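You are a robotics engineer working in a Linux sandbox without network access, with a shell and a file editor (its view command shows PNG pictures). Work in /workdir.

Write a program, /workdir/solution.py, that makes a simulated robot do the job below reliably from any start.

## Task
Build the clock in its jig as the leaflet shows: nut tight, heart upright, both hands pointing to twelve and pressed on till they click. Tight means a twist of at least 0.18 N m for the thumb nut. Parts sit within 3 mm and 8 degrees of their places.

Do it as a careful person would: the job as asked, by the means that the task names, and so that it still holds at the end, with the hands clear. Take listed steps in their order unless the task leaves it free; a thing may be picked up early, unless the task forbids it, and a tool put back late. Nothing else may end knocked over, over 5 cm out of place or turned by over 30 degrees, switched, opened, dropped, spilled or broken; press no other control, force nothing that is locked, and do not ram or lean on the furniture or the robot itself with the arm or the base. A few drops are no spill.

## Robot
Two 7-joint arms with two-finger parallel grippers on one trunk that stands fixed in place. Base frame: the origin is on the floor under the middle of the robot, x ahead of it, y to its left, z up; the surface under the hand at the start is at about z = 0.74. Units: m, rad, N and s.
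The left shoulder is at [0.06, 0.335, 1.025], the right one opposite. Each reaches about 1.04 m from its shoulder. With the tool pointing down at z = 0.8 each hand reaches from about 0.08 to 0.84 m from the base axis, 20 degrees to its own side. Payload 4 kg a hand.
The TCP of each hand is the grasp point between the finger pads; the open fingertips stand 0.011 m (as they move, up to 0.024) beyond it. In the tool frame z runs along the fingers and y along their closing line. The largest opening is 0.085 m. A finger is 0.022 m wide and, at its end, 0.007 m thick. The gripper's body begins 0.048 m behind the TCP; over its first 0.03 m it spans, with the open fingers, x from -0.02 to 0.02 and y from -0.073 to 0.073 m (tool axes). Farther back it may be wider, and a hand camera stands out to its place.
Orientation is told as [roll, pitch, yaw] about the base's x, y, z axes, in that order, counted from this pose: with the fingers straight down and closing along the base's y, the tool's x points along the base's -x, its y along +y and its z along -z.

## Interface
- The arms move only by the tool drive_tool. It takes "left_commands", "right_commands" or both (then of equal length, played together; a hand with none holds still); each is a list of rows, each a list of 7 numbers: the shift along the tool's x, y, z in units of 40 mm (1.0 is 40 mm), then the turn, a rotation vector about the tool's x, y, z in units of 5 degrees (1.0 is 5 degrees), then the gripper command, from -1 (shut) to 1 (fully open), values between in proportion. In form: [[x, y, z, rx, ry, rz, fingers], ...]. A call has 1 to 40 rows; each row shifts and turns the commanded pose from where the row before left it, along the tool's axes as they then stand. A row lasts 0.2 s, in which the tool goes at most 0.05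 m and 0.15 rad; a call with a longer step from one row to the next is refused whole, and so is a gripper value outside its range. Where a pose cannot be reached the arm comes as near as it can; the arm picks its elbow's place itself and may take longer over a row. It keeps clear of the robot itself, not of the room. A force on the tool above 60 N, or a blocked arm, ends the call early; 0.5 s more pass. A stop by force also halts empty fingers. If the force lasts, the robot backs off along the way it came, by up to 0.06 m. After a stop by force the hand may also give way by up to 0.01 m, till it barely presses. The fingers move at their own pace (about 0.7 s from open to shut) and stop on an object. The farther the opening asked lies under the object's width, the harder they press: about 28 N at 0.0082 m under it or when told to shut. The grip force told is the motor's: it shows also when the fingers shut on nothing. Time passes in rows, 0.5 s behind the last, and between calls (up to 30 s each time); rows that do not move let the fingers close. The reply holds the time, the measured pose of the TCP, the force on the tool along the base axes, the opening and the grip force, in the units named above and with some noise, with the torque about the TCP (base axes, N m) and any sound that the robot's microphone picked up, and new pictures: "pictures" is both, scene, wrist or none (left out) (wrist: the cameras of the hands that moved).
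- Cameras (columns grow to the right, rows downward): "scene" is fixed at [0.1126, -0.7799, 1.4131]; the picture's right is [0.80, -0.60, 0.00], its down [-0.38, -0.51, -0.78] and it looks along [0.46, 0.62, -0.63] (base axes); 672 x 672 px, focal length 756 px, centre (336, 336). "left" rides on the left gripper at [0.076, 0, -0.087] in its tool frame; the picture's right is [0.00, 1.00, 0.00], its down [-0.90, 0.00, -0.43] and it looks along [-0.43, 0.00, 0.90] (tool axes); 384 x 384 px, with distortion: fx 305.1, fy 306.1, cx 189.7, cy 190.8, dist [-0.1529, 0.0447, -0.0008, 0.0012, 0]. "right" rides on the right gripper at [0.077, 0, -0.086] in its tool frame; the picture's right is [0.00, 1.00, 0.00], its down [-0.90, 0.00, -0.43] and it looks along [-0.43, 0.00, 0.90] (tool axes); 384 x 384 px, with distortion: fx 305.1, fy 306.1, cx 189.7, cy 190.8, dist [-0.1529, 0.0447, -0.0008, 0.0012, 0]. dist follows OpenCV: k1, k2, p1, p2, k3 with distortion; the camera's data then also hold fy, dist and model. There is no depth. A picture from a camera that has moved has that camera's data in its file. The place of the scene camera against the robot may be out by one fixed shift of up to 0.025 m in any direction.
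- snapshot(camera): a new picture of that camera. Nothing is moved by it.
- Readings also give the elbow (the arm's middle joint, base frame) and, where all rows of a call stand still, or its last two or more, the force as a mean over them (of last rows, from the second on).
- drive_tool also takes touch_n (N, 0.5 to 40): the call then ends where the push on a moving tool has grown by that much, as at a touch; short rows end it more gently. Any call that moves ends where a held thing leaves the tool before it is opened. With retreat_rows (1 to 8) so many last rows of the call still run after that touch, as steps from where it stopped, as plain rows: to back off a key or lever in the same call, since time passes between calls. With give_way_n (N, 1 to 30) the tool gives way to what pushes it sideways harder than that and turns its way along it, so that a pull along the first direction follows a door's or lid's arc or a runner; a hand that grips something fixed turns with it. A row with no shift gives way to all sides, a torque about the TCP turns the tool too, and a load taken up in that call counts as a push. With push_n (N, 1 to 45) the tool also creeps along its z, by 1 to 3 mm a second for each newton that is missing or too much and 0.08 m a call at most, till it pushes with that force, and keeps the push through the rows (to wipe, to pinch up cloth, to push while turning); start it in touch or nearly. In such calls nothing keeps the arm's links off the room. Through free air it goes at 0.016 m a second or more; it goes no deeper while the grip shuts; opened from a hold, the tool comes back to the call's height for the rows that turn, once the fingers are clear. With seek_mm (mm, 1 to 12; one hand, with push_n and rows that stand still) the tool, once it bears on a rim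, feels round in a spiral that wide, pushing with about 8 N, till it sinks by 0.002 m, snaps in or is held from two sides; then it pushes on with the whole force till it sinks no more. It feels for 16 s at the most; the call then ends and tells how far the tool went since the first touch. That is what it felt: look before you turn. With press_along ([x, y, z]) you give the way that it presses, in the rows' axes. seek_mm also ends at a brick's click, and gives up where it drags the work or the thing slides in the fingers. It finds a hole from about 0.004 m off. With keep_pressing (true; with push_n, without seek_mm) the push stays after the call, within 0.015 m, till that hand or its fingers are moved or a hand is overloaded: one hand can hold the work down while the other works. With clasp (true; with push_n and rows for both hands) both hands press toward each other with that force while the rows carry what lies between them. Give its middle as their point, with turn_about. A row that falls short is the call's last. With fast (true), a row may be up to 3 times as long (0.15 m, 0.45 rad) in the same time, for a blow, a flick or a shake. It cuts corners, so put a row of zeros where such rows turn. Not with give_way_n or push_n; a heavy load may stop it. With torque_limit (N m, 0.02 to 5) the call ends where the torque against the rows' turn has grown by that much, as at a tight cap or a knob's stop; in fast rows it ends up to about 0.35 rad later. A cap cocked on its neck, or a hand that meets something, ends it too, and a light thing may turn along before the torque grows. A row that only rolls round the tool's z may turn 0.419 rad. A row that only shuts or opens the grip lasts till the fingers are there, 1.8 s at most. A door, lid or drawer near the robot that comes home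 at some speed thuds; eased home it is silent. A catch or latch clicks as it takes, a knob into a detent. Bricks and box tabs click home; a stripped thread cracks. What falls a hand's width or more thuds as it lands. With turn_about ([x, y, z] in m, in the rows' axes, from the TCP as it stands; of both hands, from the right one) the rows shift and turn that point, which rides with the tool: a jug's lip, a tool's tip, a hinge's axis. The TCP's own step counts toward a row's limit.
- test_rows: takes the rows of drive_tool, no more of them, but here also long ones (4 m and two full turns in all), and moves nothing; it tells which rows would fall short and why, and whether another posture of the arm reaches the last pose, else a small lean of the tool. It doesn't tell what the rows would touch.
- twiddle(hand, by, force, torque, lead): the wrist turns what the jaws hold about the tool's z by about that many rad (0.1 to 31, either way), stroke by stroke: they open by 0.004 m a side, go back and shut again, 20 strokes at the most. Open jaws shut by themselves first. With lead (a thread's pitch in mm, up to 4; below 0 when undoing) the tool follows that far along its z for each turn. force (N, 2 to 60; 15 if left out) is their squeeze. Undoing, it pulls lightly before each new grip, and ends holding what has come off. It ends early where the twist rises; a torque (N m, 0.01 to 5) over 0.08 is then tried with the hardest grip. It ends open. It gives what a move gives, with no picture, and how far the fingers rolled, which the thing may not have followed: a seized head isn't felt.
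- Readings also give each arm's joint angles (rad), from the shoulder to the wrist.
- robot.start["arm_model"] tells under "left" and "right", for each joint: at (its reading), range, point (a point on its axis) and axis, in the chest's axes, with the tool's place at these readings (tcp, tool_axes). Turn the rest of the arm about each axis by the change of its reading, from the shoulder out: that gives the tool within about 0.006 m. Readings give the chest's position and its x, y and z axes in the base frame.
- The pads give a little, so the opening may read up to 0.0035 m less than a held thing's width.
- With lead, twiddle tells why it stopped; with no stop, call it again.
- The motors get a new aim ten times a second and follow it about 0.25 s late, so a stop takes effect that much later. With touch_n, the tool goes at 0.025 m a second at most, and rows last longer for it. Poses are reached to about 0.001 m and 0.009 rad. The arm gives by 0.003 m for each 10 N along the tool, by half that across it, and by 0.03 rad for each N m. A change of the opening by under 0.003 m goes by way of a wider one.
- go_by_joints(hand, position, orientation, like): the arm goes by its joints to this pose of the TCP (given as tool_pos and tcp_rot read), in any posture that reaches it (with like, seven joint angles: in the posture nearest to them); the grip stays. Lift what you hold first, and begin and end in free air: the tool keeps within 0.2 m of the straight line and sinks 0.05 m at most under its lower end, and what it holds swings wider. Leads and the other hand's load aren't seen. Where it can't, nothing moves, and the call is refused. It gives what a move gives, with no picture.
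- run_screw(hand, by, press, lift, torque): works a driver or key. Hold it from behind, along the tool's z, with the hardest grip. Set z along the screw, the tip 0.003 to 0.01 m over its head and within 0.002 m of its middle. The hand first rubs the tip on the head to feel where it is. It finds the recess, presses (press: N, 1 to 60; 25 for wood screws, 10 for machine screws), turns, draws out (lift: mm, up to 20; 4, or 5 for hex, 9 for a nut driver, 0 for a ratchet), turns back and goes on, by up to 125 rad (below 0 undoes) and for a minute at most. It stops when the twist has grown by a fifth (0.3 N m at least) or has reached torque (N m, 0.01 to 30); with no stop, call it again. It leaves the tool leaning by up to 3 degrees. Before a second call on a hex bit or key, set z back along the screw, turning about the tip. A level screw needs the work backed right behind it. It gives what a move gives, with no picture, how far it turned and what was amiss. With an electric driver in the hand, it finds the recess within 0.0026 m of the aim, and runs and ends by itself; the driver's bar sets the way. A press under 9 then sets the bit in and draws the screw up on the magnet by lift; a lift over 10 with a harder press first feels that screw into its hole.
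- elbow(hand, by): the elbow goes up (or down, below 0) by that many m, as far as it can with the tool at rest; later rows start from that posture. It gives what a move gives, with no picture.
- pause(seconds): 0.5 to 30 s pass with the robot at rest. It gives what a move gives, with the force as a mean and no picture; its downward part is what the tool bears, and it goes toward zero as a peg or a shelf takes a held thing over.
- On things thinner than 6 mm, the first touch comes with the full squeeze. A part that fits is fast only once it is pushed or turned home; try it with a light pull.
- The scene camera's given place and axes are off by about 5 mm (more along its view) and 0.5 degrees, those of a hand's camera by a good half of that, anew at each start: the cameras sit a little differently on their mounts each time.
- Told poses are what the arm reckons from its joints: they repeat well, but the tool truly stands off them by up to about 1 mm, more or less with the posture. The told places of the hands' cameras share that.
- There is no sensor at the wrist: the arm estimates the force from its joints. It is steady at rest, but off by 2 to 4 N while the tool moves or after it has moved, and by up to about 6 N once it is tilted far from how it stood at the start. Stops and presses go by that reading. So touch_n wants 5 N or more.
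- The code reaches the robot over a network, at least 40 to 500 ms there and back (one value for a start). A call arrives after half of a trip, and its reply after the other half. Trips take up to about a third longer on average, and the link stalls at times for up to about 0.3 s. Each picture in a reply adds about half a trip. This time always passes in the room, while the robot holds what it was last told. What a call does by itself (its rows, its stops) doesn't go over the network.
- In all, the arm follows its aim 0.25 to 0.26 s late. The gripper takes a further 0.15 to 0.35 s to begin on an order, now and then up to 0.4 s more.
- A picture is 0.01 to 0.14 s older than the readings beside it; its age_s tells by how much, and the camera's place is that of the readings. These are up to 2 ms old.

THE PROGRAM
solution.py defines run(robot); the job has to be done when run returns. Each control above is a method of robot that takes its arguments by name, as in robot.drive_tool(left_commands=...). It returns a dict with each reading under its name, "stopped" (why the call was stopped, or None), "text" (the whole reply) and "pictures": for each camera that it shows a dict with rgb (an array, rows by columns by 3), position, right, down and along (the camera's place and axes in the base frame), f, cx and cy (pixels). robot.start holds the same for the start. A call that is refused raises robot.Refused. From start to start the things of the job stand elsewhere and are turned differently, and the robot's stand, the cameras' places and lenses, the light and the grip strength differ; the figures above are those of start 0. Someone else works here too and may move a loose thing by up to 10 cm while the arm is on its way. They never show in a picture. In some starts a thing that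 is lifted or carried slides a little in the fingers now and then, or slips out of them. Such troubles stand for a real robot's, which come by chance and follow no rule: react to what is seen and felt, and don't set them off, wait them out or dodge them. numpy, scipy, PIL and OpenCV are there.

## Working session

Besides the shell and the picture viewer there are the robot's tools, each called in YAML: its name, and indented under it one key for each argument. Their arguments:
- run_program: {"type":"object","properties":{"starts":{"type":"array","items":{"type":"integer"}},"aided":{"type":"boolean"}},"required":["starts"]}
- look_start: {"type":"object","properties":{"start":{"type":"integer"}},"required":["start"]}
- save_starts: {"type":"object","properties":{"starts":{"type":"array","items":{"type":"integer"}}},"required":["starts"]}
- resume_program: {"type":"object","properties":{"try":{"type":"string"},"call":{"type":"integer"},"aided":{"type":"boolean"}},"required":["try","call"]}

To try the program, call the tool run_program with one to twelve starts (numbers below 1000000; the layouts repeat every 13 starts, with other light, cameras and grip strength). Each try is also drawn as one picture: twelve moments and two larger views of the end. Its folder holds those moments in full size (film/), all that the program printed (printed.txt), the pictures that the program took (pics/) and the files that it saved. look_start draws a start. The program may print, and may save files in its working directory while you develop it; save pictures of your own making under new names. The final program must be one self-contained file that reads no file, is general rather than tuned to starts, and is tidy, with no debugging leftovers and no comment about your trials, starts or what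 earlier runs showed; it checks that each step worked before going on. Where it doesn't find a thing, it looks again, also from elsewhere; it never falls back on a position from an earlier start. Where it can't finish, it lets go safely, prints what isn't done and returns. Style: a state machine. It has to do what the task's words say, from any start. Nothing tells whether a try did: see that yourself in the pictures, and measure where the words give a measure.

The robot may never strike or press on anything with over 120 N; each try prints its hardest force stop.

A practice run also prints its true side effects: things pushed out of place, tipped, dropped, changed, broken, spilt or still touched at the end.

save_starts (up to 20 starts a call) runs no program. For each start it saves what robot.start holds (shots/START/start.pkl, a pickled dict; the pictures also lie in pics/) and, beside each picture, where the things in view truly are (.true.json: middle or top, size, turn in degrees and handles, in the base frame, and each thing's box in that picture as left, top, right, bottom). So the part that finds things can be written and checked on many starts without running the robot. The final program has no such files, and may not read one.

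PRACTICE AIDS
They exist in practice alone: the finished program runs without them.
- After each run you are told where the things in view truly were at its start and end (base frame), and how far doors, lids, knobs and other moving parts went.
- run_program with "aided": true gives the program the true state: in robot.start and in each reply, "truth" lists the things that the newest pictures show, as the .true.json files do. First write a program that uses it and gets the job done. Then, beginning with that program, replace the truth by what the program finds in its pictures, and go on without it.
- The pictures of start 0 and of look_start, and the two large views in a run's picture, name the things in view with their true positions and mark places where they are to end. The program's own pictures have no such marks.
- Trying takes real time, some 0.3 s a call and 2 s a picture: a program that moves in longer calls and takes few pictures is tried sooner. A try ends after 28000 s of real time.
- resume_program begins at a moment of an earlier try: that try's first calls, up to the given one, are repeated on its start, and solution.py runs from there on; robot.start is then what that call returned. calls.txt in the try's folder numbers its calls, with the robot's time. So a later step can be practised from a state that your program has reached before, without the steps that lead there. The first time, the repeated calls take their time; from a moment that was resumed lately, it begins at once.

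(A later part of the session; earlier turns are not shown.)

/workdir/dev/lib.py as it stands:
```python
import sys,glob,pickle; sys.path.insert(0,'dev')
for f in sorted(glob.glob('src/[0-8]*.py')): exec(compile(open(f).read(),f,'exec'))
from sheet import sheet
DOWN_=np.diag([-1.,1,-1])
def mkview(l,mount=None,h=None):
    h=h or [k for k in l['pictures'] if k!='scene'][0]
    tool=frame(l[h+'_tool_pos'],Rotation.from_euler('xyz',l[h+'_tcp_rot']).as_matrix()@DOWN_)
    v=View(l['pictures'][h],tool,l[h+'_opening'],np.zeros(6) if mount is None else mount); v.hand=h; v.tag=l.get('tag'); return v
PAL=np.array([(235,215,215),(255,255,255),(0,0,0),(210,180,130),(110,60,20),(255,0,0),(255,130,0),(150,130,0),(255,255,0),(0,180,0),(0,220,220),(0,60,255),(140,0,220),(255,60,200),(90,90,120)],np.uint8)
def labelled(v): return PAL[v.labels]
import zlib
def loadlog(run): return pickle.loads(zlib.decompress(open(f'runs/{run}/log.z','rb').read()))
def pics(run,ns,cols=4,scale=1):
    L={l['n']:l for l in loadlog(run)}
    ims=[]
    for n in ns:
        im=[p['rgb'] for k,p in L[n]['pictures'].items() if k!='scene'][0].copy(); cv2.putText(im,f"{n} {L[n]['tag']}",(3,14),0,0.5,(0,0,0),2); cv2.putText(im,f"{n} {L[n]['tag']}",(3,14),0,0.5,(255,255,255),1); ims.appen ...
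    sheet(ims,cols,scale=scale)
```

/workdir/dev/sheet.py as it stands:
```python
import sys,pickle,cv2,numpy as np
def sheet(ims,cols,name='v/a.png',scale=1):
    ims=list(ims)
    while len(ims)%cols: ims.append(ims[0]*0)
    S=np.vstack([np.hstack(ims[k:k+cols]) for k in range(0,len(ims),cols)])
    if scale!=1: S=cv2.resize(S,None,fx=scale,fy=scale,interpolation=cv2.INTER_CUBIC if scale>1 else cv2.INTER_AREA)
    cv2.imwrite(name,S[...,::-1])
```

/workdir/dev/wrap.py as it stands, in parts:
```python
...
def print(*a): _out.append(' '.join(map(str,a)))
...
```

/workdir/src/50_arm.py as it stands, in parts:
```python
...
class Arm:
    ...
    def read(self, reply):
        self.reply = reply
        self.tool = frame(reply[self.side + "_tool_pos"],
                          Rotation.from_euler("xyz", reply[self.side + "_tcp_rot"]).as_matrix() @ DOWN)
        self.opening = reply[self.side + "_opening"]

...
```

```bash
cd /workdir && cat src/80_build.py; cat dev/wrap.py dev/off.py dev/cfg.py
```

```text
# ---------------------------------------------------------------- the job

TABLE_HEIGHT = 0.74
SURVEY_PLACES = {"left": ((0.45, 0.45), (0.75, 0.45), (0.72, 0.15), (0.45, 0.15)),
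                 "right": ((0.45, -0.5), (0.72, -0.5), (0.70, -0.15), (0.45, -0.15))}
CALIBRATION_VIEWS = ((0.24, 0, 25), (0.22, 85, 10), (0.22, -85, 10), (0.19, 0, -5))     # distance, twist, tilt


class State(Enum):
    SURVEY = auto()
    CALIBRATE = auto()
    FIND_JIG = auto()
    CHOOSE = auto()
    LOCATE = auto()
    PLAN = auto()
    GRASP = auto()
    SET_DOWN = auto()
    ALIGN = auto()
    SEAT = auto()
    TIGHTEN = auto()
    CHECK = auto()
    RECOVER = auto()
    FINISH = auto()
    DONE = auto()


class Builder:
    """The state machine: each state is a method that does its step, checks it and gives the next state."""

    def __init__(self, robot):
        self.robot = robot
        self.bench = Bench(TABLE_HEIGHT)
        self.arms = self.right, self.left = [Arm(robot, side, self.bench) for side in ("right", "left")]
        self.planner = Planner(self.arms, self.bench)
        self.steps = leaflet_steps()
        self.movement, self.dial = self.steps[:2]
        self.state = State.SURVEY
        self.overview = []
        self.part = self.pose = self.hint = self.move = None
        self.views = []
        self.troubles = 0

    def run(self):
        while self.state is not State.DONE:
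            try:
                self.state = getattr(self, self.state.name.lower())()
            except (Trouble, self.robot.Refused) as trouble:
                print(f"{self.state.name}: {trouble}")
                self.troubles += 1
                self.state = State.RECOVER

    def use(self, arm):
        """Get the other arm out of the way."""
        for other in self.arms:
            if other is not arm and norm(other.stance - other.home) > 0.01:
                other.travel(other.home, WIDE)
        return arm

    def on_table(self, spot):
        return np.r_[spot[:2], self.bench.top]

    def redraw(self):
        self.bench.wipe()
        for arm, view in self.overview:
            view.remount(arm.mount)
            self.bench.add(view, grace=0)

    def survey(self):
        """Picture the whole table from above."""
        self.overview = [(arm, self.use(arm).look(self.on_table(place), 0.4))
                         for arm in (self.left, self.right) for place in SURVEY_PLACES[arm.side]]
        self.redraw()
        if self.right.calibrated:
            return State.CHOOSE
        self.bench.jig = self.bench.find_plate(JIG, TURN / 2)[1]
        self.bench.leaflet = self.bench.jig @ LEAFLET_FROM_JIG
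        return State.CALIBRATE

    def calibrate(self):
        """Find how the hands' cameras sit, from several views of a large thing."""
        for arm, shape, period in ((self.left, BOARD, TURN / 2), (self.right, DIAL, DEG)):
            score, pose = self.bench.find_plate(shape, period)
            views = [self.use(arm).look(pose[:3, 3], distance, twist * DEG, tilt * DEG)
                     for distance, twist, tilt in CALIBRATION_VIEWS]
            mount = np.zeros(6)
            if shape is DIAL:
                pose, agree = fit_dial(pose[:3, 3], views, mount)
            else:
                pose, agree = fit(shape, pose, views, (12, 12, 1, 0, 0, 5), (16, 12, 8, 5, 3, 2, 1.5), mount=mount)
            if agree < 0.5:
                raise Trouble(f"the {arm.side} camera's views do not agree")
            arm.mount, arm.calibrated = mount, True
        self.redraw()
        return State.FIND_JIG

    def find_jig(self):
        pose = self.bench.jig
        views = [self.use(self.right).look(pose[:3, 3], 0.24, twist * DEG, tilt * DEG) for twist, tilt in ((0, 25), (-60, 10))]
        pose, agree = max((fit(JIG, pose @ upright(0, 0, 0, turn), views, (6, 6, 1, 0, 0, 4), (8, 5, 3, 2, 1.5))
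                           for turn in (0, TURN / 2)), key=lambda result: result[1])
        if agree < 0.4:
            raise Trouble("the jig is not seen clearly")
        self.bench.jig = pose
        self.bench.leaflet, _ = max((fit(LEAFLET, pose @ upright(0, aside * MM, 0) @ LEAFLET_FROM_JIG,
                                         [view for _, view in self.overview], (10, 10, 0, 0, 0, 2), (14, 10, 6, 3))
                                     for aside in (-30, -15, 0, 15, 30)), key=lambda result: result[1])
        self.redraw()
        return State.CHOOSE

    def choose(self):
        self.part = next((part for part in self.steps if part not in self.bench.built), None)
        return State.FINISH if self.part is None else State.LOCATE

    def seat_of(self, part):
        """Where a part belongs."""
        bench = self.bench
        if part is self.movement:
            return bench.jig @ upright(0, 0, 10 * MM)
        if part is self.dial:
            spindle = bench.built[self.movement][:3, 3]
            return upright(*spindle[:2], bench.jig[2, 3] + 26.3 * MM, azimuth(spindle - apply(bench.jig, [-46 * MM, 0, 0])))
        place = hour_place(part.hour) * MM if part.hour else (0, 0)
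        return bench.built[self.dial] @ upright(*place, part.seat * MM)

    def locate(self):
        """Look closely at the places where the part may be, until it is found."""
        tried = []
        while len(tried) < 6:
            if self.hint is not None:
                spots, self.hint = [self.hint], None
            elif self.part is self.dial:
                spots = [self.bench.find_plate(DIAL, DEG)[1][:2, 3]]
            else:
                spots = self.bench.spots(self.part)
            spot = next((spot for spot in spots if all(norm(spot - old) > 0.012 for old in tried)), None)
            if spot is None:
                break
            tried.append(spot)
            self.pose = self.examine(spot)
            if self.pose is not None:
                return State.PLAN
        return State.SURVEY

    def examine(self, spot):
        """The pose of the part if it lies near the spot, from a view from above and one aslant."""
        part, target = self.part, self.on_table(spot) + 0.01 * Z
        distance = 0.24 if part in (self.movement, self.dial) else 0.19
        arm = min(self.arms, key=lambda arm: arm.viewpoint(target, distance)[1] + 10 * arm.shyness)
        self.views = [self.use(arm).look(target, distance)]
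        self.bench.add(self.views[0])
        if part is not self.dial:
            spot = min(self.bench.spots(part), key=lambda other: norm(other - spot), default=None)
            if spot is None or norm(spot - target[:2]) > 0.03:
                return None
        slant = max((-5 * DEG, 55 * DEG), key=lambda tilt: -arm.viewpoint(target, distance, 0, tilt)[1])
        self.views.append(arm.look(target, distance, 0, slant))
        if part is self.dial:
            pose, agree = fit_dial(self.on_table(spot), self.views)
            return pose if agree > 0.6 else None
        score, agree, pose = search_pose(part, self.views, spot, self.bench.floors(spot))
        return pose if score > 0.45 and agree > 0.45 and paint_of(self.views[0], part.shape, pose) == part.paint else None

    def plan(self):
        """Choose a move to the seat or, if there is no good one, to a handier place on the table."""
        part, pose = self.part, self.pose
        self.bench.add(self.views[0], without=[(part.shape, pose)])
        self.move = self.planner.to_seat(part, pose, self.seat_of(part), 6) or self.planner.to_table(part, pose, 20)
        self.bench.add(self.views[0])
        if self.move is None:
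            raise Trouble(f"there is no way to take the {part.name}")
        return State.GRASP

    def grasp(self):
        """Make sure from just above that the part is still there, take it and lift it."""
        part, move, arm = self.part, self.move, self.use(self.move.arm)
        view = arm.travel(arm.above(move.grasp, 0.04), move.opening, picture=True)
        pose, agree = fit(part.shape, self.pose, [view], (2, 2, 0.2, 0, 0, 2 * bool(part.period)), (6, 4, 2, 1.5),
                          others=self.bench.bodies())
        if agree < 0.4 or (part is not self.dial and likeness(view, part.shape, pose)[0] < 0.35):
            print(f"the {part.name} is no longer where it was")
            return State.LOCATE
        grasp = arm.stance_of(pose @ inverse(move.hold))
        self.planner.failed.append(grasp)
        if arm.lower(grasp) > 1.5 * MM:
            raise Trouble(f"the fingers meet something on the way to the {part.name}")
        move.hold[(0, 2), 3] = (inverse(arm.tool) @ pose)[(0, 2), 3]
        arm.grip(SHUT)
        if not -4.5 * MM < arm.opening - move.width < 2 * MM:
            raise Trouble(f"the fingers closed to {arm.opening / MM:.0f} mm on the {part.name}")
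        self.planner.failed.pop()
        self.bench.erase(part.shape, pose)
        self.bench.tallest = Bench.LOOSE
        arm.load = apply(move.hold, part.shape.points[::3])
        if not arm.drive(arm.line(arm.above(grasp, 0.03), 0.012)):
            raise Trouble(f"the {part.name} did not come up: {arm.reply['stopped']}")
        return State.ALIGN if move.final else State.SET_DOWN

    def carry(self, height):
        """Bring the part over where it is to be put, and see how it sits in the fingers there."""
        part, move, arm = self.part, self.move, self.move.arm
        view = arm.travel(arm.above(move.put, height), picture=True)
        move.hold, agree = find_hold(part, move.hold, view)
        arm.load = apply(move.hold, part.shape.points[::3])
        return view

    def set_down(self):
        """Put the part on the table, to be taken anew."""
        part, move, arm = self.part, self.move, self.move.arm
        self.carry(0.03)
        put = move.put.copy()
        if abs(upright_tilt(move.hold) - put[4]) < 15 * DEG and part.kind == "peg":
            put[4] = upright_tilt(move.hold)
        put = raised(put, self.bench.top - arm.points(put)[:, 2].min())
        arm.lower(raised(put, -MM))
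        self.hint = apply(arm.tool @ move.hold, part.shape.middle)[:2]
        self.release()
        return State.LOCATE

    def release(self):
        arm = self.move.arm
        arm.grip(min(self.move.width + 6 * MM, WIDE))
        arm.load = arm.load[:0]
        arm.drive(arm.line(arm.above(arm.stance, 0.04), 0.01), still=1, picture=True)
        return arm.view()

    def align(self):
        """Bring the part just over its seat, and aim anew by a picture of both."""
        part, move, arm = self.part, self.move, self.move.arm
        view = self.carry((part.entry + 12) * MM)
        seat = self.seat_of(part)
        if part is not self.dial:
            shape, known = (JIG, self.bench.jig) if part is self.movement else (DIAL, self.bench.built[self.dial])
            others = [body for body in self.bench.bodies() if body[0] is not shape] + [(part.shape, arm.tool @ move.hold)]
            seen, agree = fit(shape, known, [view], (1.5, 1.5, 0.5, 0, 0, 0.4), (6, 4, 2, 1.5), others=others)
            if agree > 0.4:
                seat = seen @ inverse(known) @ seat
        move.put = min(seatings(arm, part, move.hold, seat), key=lambda stance: abs(stance[3] - move.put[3]))
        arm.drive(arm.line(np.r_[move.put[:2], arm.stance[2], move.put[3:]]))
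        return State.SEAT

    def seat(self):
        """Lower the part into its seat, feel for the way in if it stands on a rim, and press it home."""
        part, arm, put = self.part, self.move.arm, self.move.put
        arm.lower(raised(put, -3 * MM))
        for _ in range(6):
            before = arm.tool[2, 3]
            arm.press(8)
            if arm.tool[2, 3] - put[2] < 3 * MM:
                break
            if before - arm.tool[2, 3] < 2 * MM:
                arm.press(10, seek_mm=4)
        if part.force > 8:
            arm.press(part.force)
        return State.CHECK

    def tighten(self):
        arm = self.use(self.right)
        dial = self.bench.built[self.dial]
        stance = arm.stance_of(tool_pose([*apply(dial, [0, 0, 19.3 * MM + finger_tip(0.025) + 2.5 * MM]), math.pi, 0]))
        arm.travel(arm.above(stance, 0.03), 0.036, picture=True)
        arm.lower(stance)
        for _ in range(3):
            arm.read(self.robot.twiddle(hand=arm.side, by=12, force=15, torque=0.25))
            arm.resync()
            arm.drive([], 0.036, still=1, picture=True)
            fit(NUT, dial @ upright(0, 0, 23 * MM), [arm.view()], (0.5, 0.5, 5, 0, 0, 10), (10, 6, 3, 2))
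        self.release()
        return State.CHOOSE

    def check(self):
        """Let go, and see that the part sits where it belongs."""
        part = self.part
        views = [self.release()]
        seat = self.seat_of(part)
        if part in (self.movement, self.dial):
            views = [self.use(self.right).look(seat[:3, 3], 0.2, twist * DEG, tilt * DEG) for twist, tilt in ((0, 25), (-60, 5))]
        pose, agree = fit(part.shape, seat, views, (1, 1, 2, 0, 0, 3 * bool(part.period)), others=self.bench.bodies())
        if agree < 0.5:
            raise Trouble(f"the {part.name} is not in its place")
        self.bench.built[part] = pose
        return State.TIGHTEN if part.kind == "nut" else State.CHOOSE

    def recover(self):
        """Get the hands free and clear, and look around where things went wrong."""
        if self.troubles > 6:
            return State.DONE
        arm = self.move.arm
        if len(arm.load) and arm.opening > self.move.width - 6 * MM:
            return State.DONE
        arm.load = arm.load[:0]
        arm.drive(arm.line(arm.above(arm.stance, 0.03), 0.01), min(self.move.width + 6 * MM, WIDE))
        self.bench.add(arm.look(self.on_table(arm.stance), 0.3))
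        return State.LOCATE

    def finish(self):
        for arm in self.arms:
            arm.travel(arm.home, WIDE)
        return State.DONE


def run(robot):
    Builder(robot).run()

# ================= development wrapper (not part of the final program)
import pickle, zlib, io, os, time, glob, traceback
RESUME = None
_print=print; _out=[]
def print(*a): _out.append(' '.join(map(str,a)))
#CONFIG
class Rec:
    def __init__(s, robot, base=0):
        s.r=robot; s.start=robot.start; s.Refused=robot.Refused; s.n=base; s.log=[]; s.tag=''; s.verbose=False
    def __getattr__(s, name):
        f=getattr(s.r,name)
        def call(**k):
            s.n+=1
            o=f(**k)
            if o.get('pictures'):
                s.log.append(dict({kk:v for kk,v in o.items() if kk not in('text',)},tag=s.tag,n=s.n))
            special=name!='drive_tool' or 'push_n' in k or o.get('stopped') or 'torque_limit' in k
            if special:
                h=k.get('hand') or ('left' if 'left_commands' in k else 'right')
                extra=[l.split('; the commanded')[0] for l in o['text'].split('\n') if not l.startswith(('left_','right_','chest','time_s','left joints','right joints'))]
                print(f"   #{s.n} t{o['time_s']} {name}",{a:b for a,b in k.items() if 'commands' not in a and a not in('pictures','press_along')},np.round(np.array(o[h+'_tool_pos'])*1e3,1),'F',o[h+'_wrist_force'],'op',o[h+'_opening'],' | '.join(extra).replace('the force on the tool changed by as much as was asked','TOUCH').replace(' hand)',')')[:400])
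            s.last=o
            return o
        return call
def _named():
    d={k:v for k,v in globals().items() if isinstance(v,(Shape,State)) or (isinstance(v,type) and v.__module__==Shape.__module__)}
    d.update({'S'+s.name:s for s in State})
    return d
def _dump(b,name):
    ids={id(v):k for k,v in _named().items()}
    class P(pickle.Pickler):
        def persistent_id(s,o):
            if isinstance(o,Rec): return 'robot'
            if isinstance(o,Part): return 'part:'+o.name
            return ids.get(id(o))
    f=io.BytesIO(); d=b.bench.distances; b.bench.distances=None
    keep=[(v,{k:v.__dict__.pop(k) for k in('costs','tones') if k in v.__dict__}) for v in [v for _,v in b.overview]+b.views]
    for _,v in b.overview: v.masks={}
    P(f).dump(b); b.bench.distances=d
    for v,k in keep: v.__dict__.update(k)
    open(name,'wb').write(zlib.compress(f.getvalue(),1))
def _load(name,robot):
    named=_named(); parts={p.name:p for p in leaflet_steps()}
    class U(pickle.Unpickler):
        def persistent_load(s,k):
            return robot if k=='robot' else parts[k[5:]] if k.startswith('part:') else named[k]
    return U(io.BytesIO(zlib.decompress(open(name,'rb').read()))).load()
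def _sname(sh):
    return next((k for k,v in globals().items() if v is sh),sh.paints[0])
def _ps(p): return f"({p[0,3]*1e3:.1f},{p[1,3]*1e3:.1f},{p[2,3]*1e3:.1f} yaw{azimuth(p[:3,0])/DEG:.1f} lean{lean(p)/DEG:.1f})"
def _st(s): return f"[{s[0]*1e3:.1f},{s[1]*1e3:.1f},{s[2]*1e3:.1f},{s[3]/DEG:.0f},{s[4]/DEG:.0f}]"
_t0=time.time(); _tiles=[]; _quiet=[0]; _rec=[None]
def _tile(v,shape,pose,text,others=()):
    loc,n,px,w=find_edges(v,shape,pose,2,others); al=v.project(apply(pose,shape.points))
    lo,hi=np.maximum(al.min(0),0),np.minimum(al.max(0),384); c=(lo+hi)/2; half=max((hi-lo).max()/2*1.15,30); zoom=100/half
    M=np.array([[zoom,0,-(c[0]-half)*zoom],[0,zoom,-(c[1]-half)*zoom]],float)
    im=cv2.warpAffine(v.rgb,M,(200,200),flags=cv2.INTER_CUBIC).clip(0,255).astype(np.uint8)
    if len(loc):
        for u in v.project(apply(pose,loc)): cv2.circle(im,tuple(int(q) for q in ((u-c+half)*zoom).round()),0,(0,255,255),-1)
    cv2.putText(im,text,(2,12),0,0.4,(255,255,255),2); cv2.putText(im,text,(2,12),0,0.4,(0,0,0),1)
    _tiles.append(im)
_fit=fit
def fit(shape,pose,views,slack,*a,**k):
    p,ag=_fit(shape,pose,views,slack,*a,**k)
    if not _quiet[0] and _rec[0]:
        d=(p[:3,3]-pose[:3,3])*1e3; w=spin_vector(p[:3,:3]@pose[:3,:3].T)/DEG
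        if k.get('axes') is not None: d=k['axes'].T@d; w=k['axes'].T@w
        print(f"   #{_rec[0].n} fit {_sname(shape)} {_ps(p)} ag {ag:.2f} d{np.round(d,1)} w{np.round(w,1)}"+(f" mount{np.round(k['mount']*1e3,1)}" if k.get('mount') is not None else ''))
        if shape is not PLAIN_DIAL: _tile(views[-1],shape,p,f"{_rec[0].n} {_sname(shape)} {ag:.2f}",k.get('others',()))
    return p,ag
_search=search_pose
def search_pose(part,views,spot,floors,*a,**k):
    _quiet[0]+=1; t=time.process_time()
    try: sc,ag,p=_search(part,views,spot,floors,*a,**k)
    finally: _quiet[0]-=1
    if _rec[0]:
        print(f"   #{_rec[0].n} search {part.name} {_ps(p)} iou {sc:.2f} ag {ag:.2f} paint {paint_of(views[0],part.shape,p)} {time.process_time()-t:.1f}s")
        for v in views: _tile(v,part.shape,p,f"{_rec[0].n} {part.name[:8]} {sc:.2f} {ag:.2f}")
    return sc,ag,p
_hold=find_hold
def _truth(reply,part):
    T=reply.get('truth') or []; T=T['things'] if isinstance(T,dict) else T
    return T
def find_hold(part,hold,view,*a,**k):
    _quiet[0]+=1; t=time.process_time()
    try: h,ag=_hold(part,hold,view,*a,**k)
    finally: _quiet[0]-=1
    r=_rec[0]
    if r:
        p=view.tool@h; pts=part.shape.points; c=apply(p,(pts.min(0)+pts.max(0))/2)
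        tr=[t for t in _truth(r.last,part) if norm(t['centre']-c)<0.02]
        tr=f"truth-fit {np.round((tr[0]['centre']-c)@view.tool[:3,:3]*1e3,1)} tilt {tr[0]['tilt']} yaw {wrap((tr[0]['yaw']+90)*DEG-azimuth(p[:3,0]),part.period or 1e-3)/DEG:.0f}" if tr else ''
        print(f"   #{r.n} hold d{np.round((apply(h,part.shape.middle)-apply(hold,part.shape.middle))*1e3,1)} w{np.round(spin_vector(h[:3,:3]@hold[:3,:3].T)/DEG,1)} lean {lean(p)/DEG:.0f} ag {ag:.2f} {time.process_time()-t:.1f}s {tr}")
        _tile(view,part.shape,p,f"{r.n} hold {ag:.2f}"); r.log[-1]['hold']=(part.name,hold.copy(),np.array(view.pose))
    return h,ag
def _wrapstate(name):
    f=getattr(Builder,name)
    def g(b):
        r=b.robot; r.tag=name+' '+(b.part.name if b.part else '')
        open('debug.txt','w').write('\n'.join(_out)+'\n')
        if name in SAVE: _dump(b,f'state_{r.n:04d}.z')
        t=time.process_time()
        if name not in('choose',): print(f"#{r.n} t{r.last['time_s'] if 'last' in r.__dict__ else 0} {r.tag} ({time.time()-_t0:.0f})")
        if STOP and STOP(b,name): return State.DONE
        out=f(b)
        if name=='plan' and b.move:
            m=b.move; print(f"   cost {m.cost:.2f} {m.arm.side} grasp{_st(m.grasp)} put{_st(m.put)} w{m.width*1e3:.1f} op{m.opening*1e3:.1f} final {m.final} {time.process_time()-t:.1f}s")
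        if name in('grasp','seat','tighten') and b.move:
            a=b.move.arm; print(f"   opening {a.opening*1e3:.1f} tool-put {np.round((a.tool[:3,3]-b.move.put[:3])*1e3,1) if name!='grasp' else ''}")
        return out
    setattr(Builder,name,g)
def run(robot):
    for s in State:
        if s is not State.DONE: _wrapstate(s.name.lower())
    r=_rec[0]=Rec(robot,RESUME[1] if RESUME else 0)
    b=_load(f'/workdir/runs/{RESUME[0]}/state_{RESUME[1]:04d}.z',r) if RESUME else Builder(r)
    try:
        if HOOK: HOOK(b)
        b.run()
    except Exception: _print(traceback.format_exc()[-900:]); print(traceback.format_exc())
    finally:
        if KEEP: open('log.z','wb').write(zlib.compress(pickle.dumps(r.log),1))
        for k in range(0,len(_tiles),40):
            ims=_tiles[k:k+40]
            while len(ims)%8: ims.append(ims[0]*0)
            cv2.imwrite(f'tiles{k//40}.png',np.vstack([np.hstack(ims[i:i+8]) for i in range(0,len(ims),8)])[...,::-1])
        open('debug.txt','w').write('\n'.join(_out)+'\n')
        _print('\n'.join([l[:150] for l in _out if not l.startswith(('#',' '))][-8:]))
        _print('calls',r.n,'cpu',round(time.process_time()),'built',len(b.bench.built))
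import sys,glob,os
sys.path.insert(0,'dev')
_src=''.join(open(f).read() for f in sorted(glob.glob('src/*.py')))
exec(compile(_src,'src','exec'))
_w=open('dev/wrap.py').read().replace('#CONFIG',open('dev/cfg.py').read()).replace("def print(*a): _out.append(' '.join(map(str,a)))","")
exec(compile(_w,'wrap','exec'))
exec(open('dev/lib.py').read().split('\n',2)[2])
np.set_printoptions(suppress=True,linewidth=170)
def state(run,n): return _load(f'runs/{run}/state_{n:04d}.z',None)
def showmap(b,name='v/a.png',marks=()):
    im=PAL[b.bench.labels].copy()
    for m in marks: cv2.circle(im,tuple(map(int,b.bench.cell(m)))[::-1],6,(255,0,255),2)
    cv2.imwrite(name,im[::-1,::-1,::-1][100:,100:-100])
SAVE=('choose','seat')
STOP=None
HOOK=None
KEEP=True
```

```bash
cd /workdir && ls runs && nproc && free -g && cat dev/lib.py && cat runs/010_start1/debug.txt | cut -c1-230 | head -120
```

```text
002_start2
003_start0
004_start0
005_start10
005_start11
005_start7
005_start8
007_start0
008_start0
009_start0
010_start1
010_start3
011_start1
2
               total        used        free      shared  buff/cache   available
Mem:               3           0           3           0           0           3
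Swap:              0           0           0
import sys,glob,pickle; sys.path.insert(0,'dev')
for f in sorted(glob.glob('src/[0-8]*.py')): exec(compile(open(f).read(),f,'exec'))
from sheet import sheet
DOWN_=np.diag([-1.,1,-1])
def mkview(l,mount=None,h=None):
    h=h or [k for k in l['pictures'] if k!='scene'][0]
    tool=frame(l[h+'_tool_pos'],Rotation.from_euler('xyz',l[h+'_tcp_rot']).as_matrix()@DOWN_)
    v=View(l['pictures'][h],tool,l[h+'_opening'],np.zeros(6) if mount is None else mount); v.hand=h; v.tag=l.get('tag'); return v
PAL=np.array([(235,215,215),(255,255,255),(0,0,0),(210,180,130),(110,60,20),(255,0,0),(255,130,0),(150,130,0),(255,255,0),(0,180,0),(0,220,220),(0,60,255),(140,0,220),(255,60,200),(90,90,120)],np.uint8)
def labelled(v): return PAL[v.labels]
import zlib
def loadlog(run): return pickle.loads(zlib.decompress(open(f'runs/{run}/log.z','rb').read()))
def pics(run,ns,cols=4,scale=1):
    L={l['n']:l for l in loadlog(run)}
    ims=[]
    for n in ns:
        im=[p['rgb'] for k,p in L[n]['pictures'].items() if k!='scene'][0].copy(); cv2.putText(im,f"{n} {L[n]['tag']}",(3,14),0,0.5,(0,0,0),2); cv2.putText(im,f"{n} {L[n]['tag']}",(3,14),0,0.5,(255,255,255),1); ims.append(im)
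    sheet(ims,cols,scale=scale)
#0 t0 survey 
#10 t35.4 calibrate 
   #15 fit BOARD (631.0,149.6,738.3 yaw-0.7 lean0.0) ag 0.75 d[-1.  -0.4 -1.7] w[0.  0.  1.3] mount[ 0.3 -2.9 12.6 -4.2 -5.5  4.4]
   #20 fit PLAIN_DIAL (580.7,-522.3,740.2 yaw0.0 lean0.0) ag 1.00 d[ 0.7 -4.3  0.2] w[0. 0. 0.] mount[ 1.5 -1.9 -6.8  0.5 -4.5  8.1]
   #20 fit DIAL (580.7,-522.3,740.2 yaw-36.6 lean0.0) ag 1.00 d[-0. -0. -0.] w[ 0.   0.  -0.6] mount[ 1.7 -1.6 -6.8  1.6 -5.1  9.2]
#20 t78.4 find_jig 
   #22 fit JIG (613.8,-179.3,740.2 yaw-0.8 lean0.0) ag 0.87 d[ 1.8 -1.3  0.2] w[0.  0.  1.2]
   #22 fit JIG (613.8,-179.3,740.2 yaw179.2 lean0.0) ag 0.83 d[ 1.8 -1.3  0.2] w[0.  0.  1.2]
   #22 fit LEAFLET (798.9,-168.8,740.2 yaw0.1 lean60.0) ag 0.48 d[-8.9 13.1  0. ] w[ 0.  -0.   0.9]
#22 t85.5 locate movement
   #24 search movement (392.4,47.0,740.3 yaw-72.8 lean0.0) iou 0.89 ag 0.88 paint black 2.8s
#24 t93.2 plan movement
   cost 0.34 right grasp[392.4,47.0,762.2,-253,0] put[613.8,-179.3,772.0,-181,-0] w56.0 op65.0 final True 0.1s
#24 t93.2 grasp movement
   #25 fit MOVEMENT (392.3,47.5,740.5 yaw-72.8 lean0.0) ag 0.88 d[-0.   0.5  0.2] w[-0.   0.  -0.1]
   opening 55.9 tool-put 
#28 t109.4 align movement
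   #29 hold d[-0.7 -0.1  0.1] w[-0.5  1.   0.3] lean 1 ag 0.65 0.5s truth-fit [1.3 0.3 0.5] tilt 0 yaw 1
   #29 fit JIG (613.9,-179.7,740.3 yaw-0.8 lean0.0) ag 0.78 d[ 0.1 -0.4  0.1] w[ 0.  0. -0.]
#30 t116.0 seat movement
   #31 t119.3 drive_tool {'touch_n': 6} [ 615.7 -180.3  781.8] F [-1.0, -0.7, 1.5] op 0.0559 stopped in row 10 (right): TOUCH
   #32 t137.1 drive_tool {'push_n': 10, 'seek_mm': 4} [ 614.9 -179.3  773.1] F [1.9, -1.2, 8.8] op 0.0559 the right tool went since the first touch: [-0.0004, 0.0005, -0.0004]
   #34 t140.0 drive_tool {'push_n': 8} [ 614.9 -179.3  773.1] F [0.7, -0.6, 7.5] op 0.0559 
   opening 55.9 tool-put [-0.9  0.5  0. ]
#34 t140.0 check movement
   #38 fit MOVEMENT (613.8,-179.4,751.1 yaw-1.6 lean0.0) ag 0.86 d[-0.  -0.1  0.9] w[ 0.   0.  -0.9]
#38 t149.8 locate dial
   #40 fit PLAIN_DIAL (581.0,-521.9,740.0 yaw0.0 lean0.0) ag 1.00 d[1.  0.1 0. ] w[0. 0. 0.]
   #40 fit DIAL (581.0,-522.0,739.9 yaw-36.6 lean0.0) ag 1.00 d[-0.  -0.  -0.1] w[0.  0.  0.4]
#40 t156.3 plan dial
   cost 0.04 right grasp[581.0,-522.0,774.1,-195,0] put[613.8,-179.4,800.7,-159,0] w42.0 op51.0 final True 0.2s
#40 t156.3 grasp dial
   #41 fit DIAL (580.7,-522.2,740.0 yaw-36.7 lean0.0) ag 0.97 d[-0.2 -0.2  0.1] w[ 0.  0. -0.]
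   opening 37.6 tool-put 
#44 t165.2 align dial
   #45 hold d[-0.1 -0.1 -0.1] w[-0.   1.1  1.3] lean 1 ag 0.84 1.1s truth-fit [0.6 1.1 0.2] tilt 1 yaw 0
#46 t172.7 seat dial
   #47 t176.0 drive_tool {'touch_n': 6} [ 613.9 -179.4  829.1] F [-1.4, 1.0, -0.5] op 0.0376 stopped in row 10 (right): TOUCH
   #48 t195.0 drive_tool {'push_n': 10, 'seek_mm': 4} [ 612.2 -179.8  799.5] F [2.8, -1.0, 5.2] op 0.0376 the right tool went since the first touch: [-0.0012, 0.0002, -0.0006]
   #50 t197.9 drive_tool {'push_n': 8} [ 612.  -180.   799.4] F [4.0, -0.4, 5.7] op 0.0376 
   opening 37.6 tool-put [-1.  -0.1 -1.1]
#50 t197.9 check dial
   #54 fit DIAL (612.8,-179.3,765.8 yaw-0.6 lean0.0) ag 0.87 d[-0.9  0.1 -0.7] w[0.  0.  0.3]
#54 t207.9 locate thumb nut
   #56 search thumb nut (751.0,-278.0,740.4 yaw6.5 lean0.0) iou 0.83 ag 0.99 paint brass 0.3s
#56 t213.9 plan thumb nut
   cost 0.17 right grasp[751.0,-278.0,765.9,-219,0] put[612.8,-179.3,818.1,-166,0] w25.1 op34.1 final True 0.1s
#56 t213.9 grasp thumb nut
   #57 fit NUT (750.8,-277.4,740.4 yaw7.0 lean0.0) ag 0.97 d[-0.3  0.6  0.1] w[-0.  -0.   0.5]
   opening 23.1 tool-put 
#60 t223.8 align thumb nut
   #61 hold d[ 0.2  0.1 -0. ] w[ 0.1 -0.6 -0.5] lean 1 ag 0.88 0.3s truth-fit [0.9 0.8 0.1] tilt 0 yaw 8
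   #61 fit DIAL (613.3,-179.8,766.3 yaw-0.6 lean0.0) ag 0.99 d[ 0.5 -0.6  0.5] w[ 0.  0. -0.]
#62 t228.9 seat thumb nut
   #64 t233.9 drive_tool {'push_n': 4} [ 611.7 -180.   816.1] F [-0.9, -0.5, 5.5] op 0.0231 
   opening 23.1 tool-put [-0.3  0.1 -1.9]
#64 t233.9 check thumb nut
   #66 fit NUT (613.0,-179.6,791.7 yaw3.5 lean0.0) ag 0.86 d[ 0.1 -0.4 -0.8] w[0.  0.  4.1]
#66 t238.6 tighten thumb nut
   #69 t293.2 twiddle {'hand': 'right', 'by': 12, 'force': 15, 'torque': 0.25} [ 614.2 -179.6  809.7] F [-0.3, -0.4, 1.2] op 0.0376 fingers rolled: 12.008 | strokes: 5
   #70 fit NUT (612.9,-179.7,790.4 yaw7.5 lean0.0) ag 0.92 d[ 0.1 -0.4  1.6] w[0.  0.  8.1]
   #71 t363.6 twiddle {'hand': 'right', 'by': 12, 'force': 15, 'torque': 0.25} [ 614.3 -180.   809.3] F [-0.3, -1.7, 1.3] op 0.0372 fingers rolled: 12.008 | strokes: 7
   #72 fit NUT (613.6,-180.0,788.2 yaw1.0 lean0.0) ag 0.86 d[ 0.7 -0.7 -0.7] w[0.  0.  1.5]
   #73 t423.6 twiddle {'hand': 'right', 'by': 12, 'force': 15, 'torque': 0.25} [ 614.7 -179.9  809.5] F [-0.6, 0.9, 1.9] op 0.0381 fingers rolled: 12.008 | strokes: 5
   #74 fit NUT (613.5,-179.9,786.3 yaw4.9 lean0.0) ag 0.80 d[ 0.7 -0.7 -2.5] w[0.  0.  5.4]
   opening 31.3 tool-put [ 3.   0.9 31.5]
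#76 t428.9 locate square peg at 3
   #78 search square peg at 3 (412.3,-44.7,739.9 yaw70.1 lean0.0) iou 0.88 ag 0.94 paint black 0.5s
#78 t436.6 plan square peg at 3
   cost 0.02 right grasp[412.3,-44.7,774.2,-110,0] put[612.0,-259.3,801.6,-181,0] w17.8 op26.8 final True 0.1s
#78 t436.6 grasp square peg at 3
   #79 fit SQUARE (412.3,-44.7,739.9 yaw70.1 lean0.0) ag 0.00 d[0. 0. 0.] w[0. 0. 0.]
the square peg at 3 is no longer where it was
   opening 27.2 tool-put 
#79 t439.8 locate square peg at 3
   #82 search square peg at 3 (621.1,-43.6,741.1 yaw44.7 lean0.0) iou 0.89 ag 0.84 paint black 0.5s
#82 t448.0 plan square peg at 3
   cost 0.01 right grasp[621.1,-43.6,775.3,-135,0] put[612.0,-259.3,801.6,-181,0] w17.8 op26.8 final True 0.1s
#82 t448.0 grasp square peg at 3
   #83 fit SQUARE (620.9,-43.6,741.0 yaw44.5 lean0.0) ag 0.90 d[-0.2  0.  -0.1] w[ 0.   0.  -0.2]
   opening 18.0 tool-put 
#86 t458.1 align square peg at 3
   #87 hold d[-2.5  0.1  2.5] w[-0.4  1.5  0.9] lean 1 ag 1.00 0.2s truth-fit [ 2.2  0.5 -1.7] tilt 1 yaw 1
   #87 fit DIAL (614.3,-179.1,766.2 yaw-0.6 lean0.0) ag 0.88 d[1.5 0.2 0.3] w[ 0.   0.  -0.1]
#88 t463.4 seat square peg at 3
   #89 t467.5 drive_tool {'touch_n': 6} [ 616.3 -259.1  809.2] F [-2.0, -0.9, 2.2] op 0.018 stopped in row 14 (right): TOUCH
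   #90 t472.1 drive_tool {'push_n': 10, 'seek_mm': 4} [ 612.6 -260.3  801.4] F [0.4, -0.3, 2.8] op 0.018 the right tool went since the first touch: [-0.0036, -0.001, -0.0075] | stopped in row 4 (right): it sank and bears again, or
   #92 t475.0 drive_tool {'push_n': 10} [ 612.8 -260.4  801.1] F [-1.1, -0.1, 10.0] op 0.018 
   opening 18.0 tool-put [-3.1 -1.5 -2.8]
#92 t475.0 check square peg at 3
   #94 fit SQUARE (612.0,-260.1,766.6 yaw-1.1 lean0.0) ag 1.00 d[-0.  -0.8 -0.7] w[ 0.   0.  -0.5]
#94 t479.6 locate square peg at 6
```

View /workdir/start0/pics/000_scene.png

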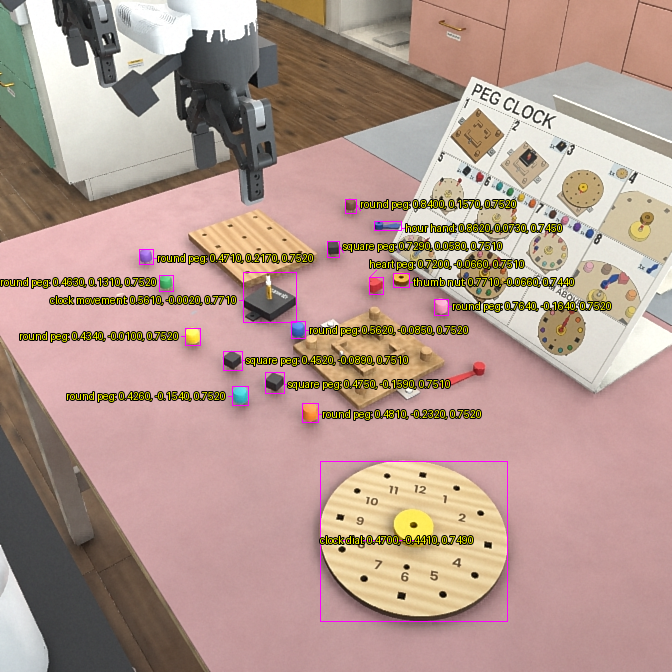

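```bash
cd /workdir && cut -c1-230 runs/011_start1/debug.txt | head -80; ls runs/011_start1 | head -30; cat dev/meas.py | head -70
```

```text
   #79 t452.2 twiddle {'hand': 'right', 'by': 10, 'force': 15, 'torque': 0.25, 'lead': 1.0} [ 614.  -179.2  811.6] F [-0.3, -0.8, 0.8] op 0.0376 fingers rolled: 1.833 | strokes: 3 | stopped: the twist at the wrist rose to the torq
time_s: 452.2
left_tool_pos: [0.3597, 0.5196, 1.0197]
left_tcp_rot: [0.0, -0.002, -2.792]
left_wrist_force: [-1.5, 1.0, 0.4]
left_mean force: [-1.38, 0.9, 0.35]
left_wrist_torque: [-0.41, -0.38, -0.06]
left_opening: 0.0852
left_grip_force: 0.1
left_joint angles: [-0.597, 0.148, -0.035, 1.787, 0.007, 1.21, 0.211]
left_elbow: [0.1079, 0.369, 1.4409]
right_tool_pos: [0.614, -0.1792, 0.8116]
right_tcp_rot: [0.0, 0.0, 2.206]
right_wrist_force: [-0.3, -0.8, 0.8]
right_mean force: [-0.45, -0.47, 1.05]
right_wrist_torque: [0.2, -0.01, 0.06]
right_opening: 0.0376
right_grip_force: 0.1
right_joint angles: [0.393, 0.857, 0.243, 1.339, -0.222, 0.972, -1.042]
right_elbow: [0.3571, -0.2129, 1.299]
chest position: [-0.0001, 0.0, 1.0248]
chest axes: [[1.0, 0.0, 0.0], [0.0, 1.0, 0.0], [0.0, 0.0, 1.0]]
fingers rolled: 1.833
strokes: 3
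stopped: the twist at the wrist rose to the torque asked for
{'stopped': 'the twist at the wrist rose to the torque asked for', 'time_s': 452.2, 'left_tool_pos': [0.3597, 0.5196, 1.0197], 'left_tcp_rot': [0.0, -0.002, -2.792], 'left_wrist_force': [-1.5, 1.0, 0.4], 'left_mean force': [-1.38,
   #80 t464.3 twiddle {'hand': 'right', 'by': 10, 'force': 15, 'torque': 0.25, 'lead': 1.0} [ 613.7 -178.5  811.7] F [0.8, -0.8, 0.8] op 0.0355 fingers rolled: 0.035 | strokes: 2 | stopped: the twist at the wrist rose to the torqu
time_s: 464.3
left_tool_pos: [0.3597, 0.5196, 1.0197]
left_tcp_rot: [0.0, -0.002, -2.792]
left_wrist_force: [-0.9, 0.6, 0.8]
left_mean force: [-0.92, 0.74, 0.66]
left_wrist_torque: [-0.34, -0.38, -0.19]
left_opening: 0.0852
left_grip_force: 0.1
left_joint angles: [-0.597, 0.148, -0.035, 1.787, 0.007, 1.21, 0.211]
left_elbow: [0.1079, 0.369, 1.4409]
right_tool_pos: [0.6137, -0.1785, 0.8117]
right_tcp_rot: [0.0, 0.0, 2.131]
right_wrist_force: [0.8, -0.8, 0.8]
right_mean force: [0.64, -0.66, 0.49]
right_wrist_torque: [0.17, 0.2, 0.06]
right_opening: 0.0355
right_grip_force: 0.0
right_joint angles: [0.405, 0.859, 0.262, 1.339, -0.239, 0.976, -1.107]
right_elbow: [0.3558, -0.21, 1.299]
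chest position: [-0.0001, 0.0, 1.0248]
chest axes: [[1.0, 0.0, 0.0], [0.0, 1.0, 0.0], [0.0, 0.0, 1.0]]
fingers rolled: 0.035
strokes: 2
stopped: the twist at the wrist rose to the torque asked for
{'stopped': 'the twist at the wrist rose to the torque asked for', 'time_s': 464.3, 'left_tool_pos': [0.3597, 0.5196, 1.0197], 'left_tcp_rot': [0.0, -0.002, -2.792], 'left_wrist_force': [-0.9, 0.6, 0.8], 'left_mean force': [-0.92,
   #82 t466.8 drive_tool {'torque_limit': 0.15} [ 613.7 -178.4  811.7] F [-0.5, -0.1, 0.0] op 0.0236 stopped in row 3 (right): the torque grew by the amount asked
turned -0.004000000000000448 [0.09, 0.07, 0.03]
   #86 t472.4 drive_tool {'torque_limit': 0.22} [ 613.6 -178.4  811.8] F [0.5, 0.8, 1.4] op 0.0236 stopped in row 3 (right): the torque grew by the amount asked
turned 0.0 [0.01, 0.22, 0.11]
   #91 fit NUT (613.4,-179.4,785.0 yaw6.0 lean0.0) ag 0.71 d[ 0.6 -0.1 -0.8] w[0.  0.  6.6]
#91 t480.0 locate hour hand (682)
   #93 search hour hand (708.6,-68.6,741.0 yaw-179.8 lean0.0) iou 0.91 ag 0.95 paint blue 0.8s
#93 t486.6 plan hour hand (691)
   cost 1.37 right grasp[708.6,-68.6,766.8,-168,0] put[680.0,-390.0,765.8,-300,0] w15.8 op24.8 final False 0.6s
#93 t486.6 grasp hour hand (692)
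   #94 fit HOUR_HAND (708.5,-66.4,741.0 yaw177.7 lean0.0) ag 0.12 d[-0.1  2.2  0. ] w[-0.   0.  -2.4]
the hour hand is no longer where it was
   opening 24.8 tool-put 
#94 t489.9 locate hour hand (696)
   #97 search hour hand (755.9,-94.3,742.0 yaw174.2 lean0.0) iou 0.92 ag 0.98 paint blue 0.7s
#97 t496.7 plan hour hand (706)
   cost 1.66 right grasp[757.2,-94.2,769.5,-174,12] put[679.3,-391.2,767.5,-300,12] w15.8 op24.8 final False 0.3s
#97 t496.7 grasp hour hand (706)
   #98 fit HOUR_HAND (755.9,-93.8,742.0 yaw174.3 lean0.0) ag 0.99 d[ 0.   0.5 -0. ] w[0.  0.  0.1]
   opening 15.1 tool-put 
#101 t506.5 set_down hour hand (718)
   #102 hold d[0.6 0.3 0.5] w[-0.   1.3  0. ] lean 1 ag 0.80 0.7s truth-fit [0.  0.1 1.2] tilt 0 yaw -0
#105 t519.8 locate hour hand (736)
   #107 search hour hand (680.2,-390.7,740.8 yaw47.0 lean0.0) iou 0.92 ag 0.92 paint blue 0.8s
#107 t526.9 plan hour hand (745)
   cost 4.34 right grasp[674.9,-396.5,768.3,-133,12] put[605.0,-179.2,823.8,-181,12] w15.8 op24.8 final True 0.2s
#107 t526.9 grasp hour hand (745)
   #108 fit HOUR_HAND (680.2,-390.3,740.9 yaw47.3 lean0.0) ag 0.96 d[-0.1  0.5  0. ] w[-0.  -0.   0.3]
calls.txt
debug.txt
film
film.png
log.z
pics
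printed.txt
solution.py
state_0091.z
state_0113.z
state_0118.z
state_0129.z
state_0136.z
tiles0.png
import sys; sys.path.insert(0,'dev')
exec(open('src/10_geometry.py').read())
from cam import V
import pickle
from sheet import sheet
from scipy.optimize import least_squares
def find(v,shape,pose,W,sp=1.5):
    eye=apply(inverse(pose),v.t); d=norm(eye)
    e,f=shape.edges(eye,sp*d/305)
    P=apply(pose,shape.on_edges(e,f)); uv=v.proj(P)
    t=unit(v.proj(P+1e-4*unit(shape.ends[e,1]-shape.ends[e,0])@pose[:3,:3].T)-uv); n=np.c_[t[:,1],-t[:,0]]
    ok=(uv>4).all(1)&(uv<379).all(1)&((uv[:,1]<225)|((abs(uv[:,0]-195)<90)&(uv[:,1]<355)))
    e,f,uv,n,t=e[ok],f[ok],uv[ok],n[ok],t[ok]
    s=np.arange(-W-1.5,W+1.51,0.5); img=v.rgb.astype(np.float32); pr=0
    for k in (-1,0,1):
        q=(uv[:,None]+n[:,None]*s[None,:,None]+k*t[:,None]).astype(np.float32)
        pr=pr+cv2.remap(img,q[...,0],q[...,1],cv2.INTER_CUBIC)/3
    g=np.linalg.norm(pr[:,4:]-pr[:,:-4],axis=2); s=s[2:-2]
    pk=(g[:,1:-1]>=g[:,:-2])&(g[:,1:-1]>=g[:,2:])
    i=(g[:,1:-1]*pk*np.exp(-.5*(s[1:-1]/W)**2)).argmax(1)+1; r=np.arange(len(i))
    a,b,c=g[r,i-1],g[r,i],g[r,i+1]
    off=s[i]+0.5*np.clip(0.5*(a-c)/np.minimum(a-2*b+c,-1e-6),-1,1)
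    w=np.clip((b-6)/30,0,1)*pk[r,i-1]
    return e,f,n,uv+n*off[:,None],w
def measure(make,dims,groups,Ws=(8,6,4,3,2,2,1.5,1.5),draw=None,zoom=5,half=32):
    """groups: list of (views,pose,freeidx)"""
    names=list(dims); x=np.r_[[dims[k] for k in names],np.zeros(6*len(groups))]; nd=len(names); x0=x.copy()
    def P(x,k):
        p=groups[k][1]; d=x[nd+6*k:nd+6*k+6]*np.isin(range(6),groups[k][2])
        return frame(p[:3,3]+d[:3]*MM,spin(d[3:]*DEG)@p[:3,:3])
    for it,W in enumerate(Ws):
        sh=make(**dict(zip(names,x[:nd])))
        D=[(k,v,find(v,sh,P(x,k),W)) for k,g in enumerate(groups) for v in g[0]]
        def res(x):
            sh=make(**dict(zip(names,x[:nd])))
            return np.r_[np.concatenate([((v.proj(apply(P(x,k),sh.on_edges(e,f)))-q)*n).sum(1)*w for k,v,(e,f,n,q,w) in D]),(x-x0)[:nd]*(20 if it<2 else 0.3),x[nd:]*0.02]
        r=least_squares(res,x,loss='cauchy',f_scale=max(W/4,0.3),max_nfev=8); x=r.x
    print({k:round(float(a),2) for k,a in zip(names,x)},'mad',np.median(abs(r.fun)).round(3))
    for k in range(len(groups)):
        p=P(x,k); print('   ',np.round(p[:3,3]*1e3,1),'yaw',round(azimuth(p[:3,0])/DEG,1),'lean',round(lean(p)/DEG,1))
    out=[]
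    sh=make(**dict(zip(names,x[:nd])))
    for k,v,(e,f,n,q,w) in D:
        uv=v.proj(apply(P(x,k),sh.on_edges(e,f))); c=((uv.max(0)+uv.min(0))/2).round()
        M=np.array([[zoom,0,-(c[0]-half)*zoom],[0,zoom,-(c[1]-half)*zoom]],float)
        im=cv2.warpAffine(v.rgb,M,(int(2*half*zoom),)*2,flags=cv2.INTER_CUBIC)
        for u in uv: cv2.circle(im,tuple(((u-c+half)*zoom).round().astype(int)),1,(0,255,255),-1)
        out.append(im)
    return out
def dial(R=100,t=10,hub=20,ht=19,rh=4,sq=8,rp=3,rc=4.2):
    ps=[('w',ring(R,corners=96),[0,t]),('y',ring(hub),[t-.5,ht]),('k',ring(rp,-46,0,16),[t+.06,t+.1]),('k',ring(rc,0,0,16),[ht+.06,ht+.1])]
    for k in range(12):
        x,y=80*math.cos(k*30*DEG),80*math.sin(k*30*DEG)
        ps.append(('k',ring(rh,x,y,16) if k%3 else square(sq,x,y),[t+.06,t+.1]))
    return Shape(*ps)
def load(s):
    L=pickle.load(open(f'runs/005_start{s}/log.pkl','rb')); G={}
    for l in L:
        if isinstance(l['tag'],dict):
            h,p=list(l['pictures'].items())[0]; G.setdefault(tuple(l['tag']['centre']),[l['tag'],h,[]])[2].append(V(p))
    return list(G.values())
def calib(vs,shape,pose):
    x=np.zeros(12)
    def P(x): return frame(pose[:3,3]+x[6:9],spin(x[9:]*[0,0,1])@pose[:3,:3])
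    for W in (14,10,8,5,3,2,1.5):
        D=[(v,find(v.set(x[:6]),shape,P(x),W,3)) for v in vs]
        def res(x): return np.r_[np.concatenate([((v.set(x[:6]).proj(apply(P(x),shape.on_edges(e,f)))-q)*n).sum(1)*w for v,(e,f,n,q,w) in D]),x[:6]*200]
        r=least_squares(res,x,loss='cauchy',f_scale=W/3,x_scale=1e-3); x=r.x
    print('calib',np.round(x*1e3,1),np.median(abs(r.fun)).round(3)); return x[:6]
```

```bash
cd /workdir && ls shots/0 shots/0/pics; python3 - <<'P'
import json,glob,numpy as np
print(open(glob.glob('shots/0/pics/*scene*.true.json')[0]).read()[:900])
P
```

```text
shots/0:
pics
start.pkl

shots/0/pics:
000_left.json
000_left.png
000_left.true.json
000_right.json
000_right.png
000_right.true.json
000_scene.json
000_scene.png
000_scene.true.json
{"time_s": 0.0, "things": [{"name": "clock movement", "centre": [0.561, -0.002, 0.771], "size": [0.056, 0.072, 0.062], "yaw": 104.0, "tilt": 0, "foot_top_z": [0.74, 0.802], "box": [243, 272, 296, 322]}, {"name": "clock dial", "centre": [0.47, -0.441, 0.749], "size": [0.2, 0.2, 0.019], "yaw": -49.0, "tilt": 0, "foot_top_z": [0.74, 0.759], "box": [320, 461, 507, 621]}, {"name": "round peg", "centre": [0.562, -0.085, 0.752], "size": [0.02, 0.02, 0.024], "yaw": -36.0, "tilt": 0, "foot_top_z": [0.74, 0.763], "box": [291, 321, 305, 338]}, {"name": "heart peg", "centre": [0.72, -0.066, 0.751], "size": [0.024, 0.021, 0.022], "yaw": 53.0, "tilt": 0, "foot_top_z": [0.74, 0.762], "box": [369, 277, 383, 294]}, {"name": "round peg", "centre": [0.434, -0.01, 0.752], "size": [0.02, 0.02, 0.024], "yaw": 89.0, "tilt": 0, "foot_top_z": [0.74, 0.763], "box": [185, 328, 200, 345]}, {"name": "round peg", "ce
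```

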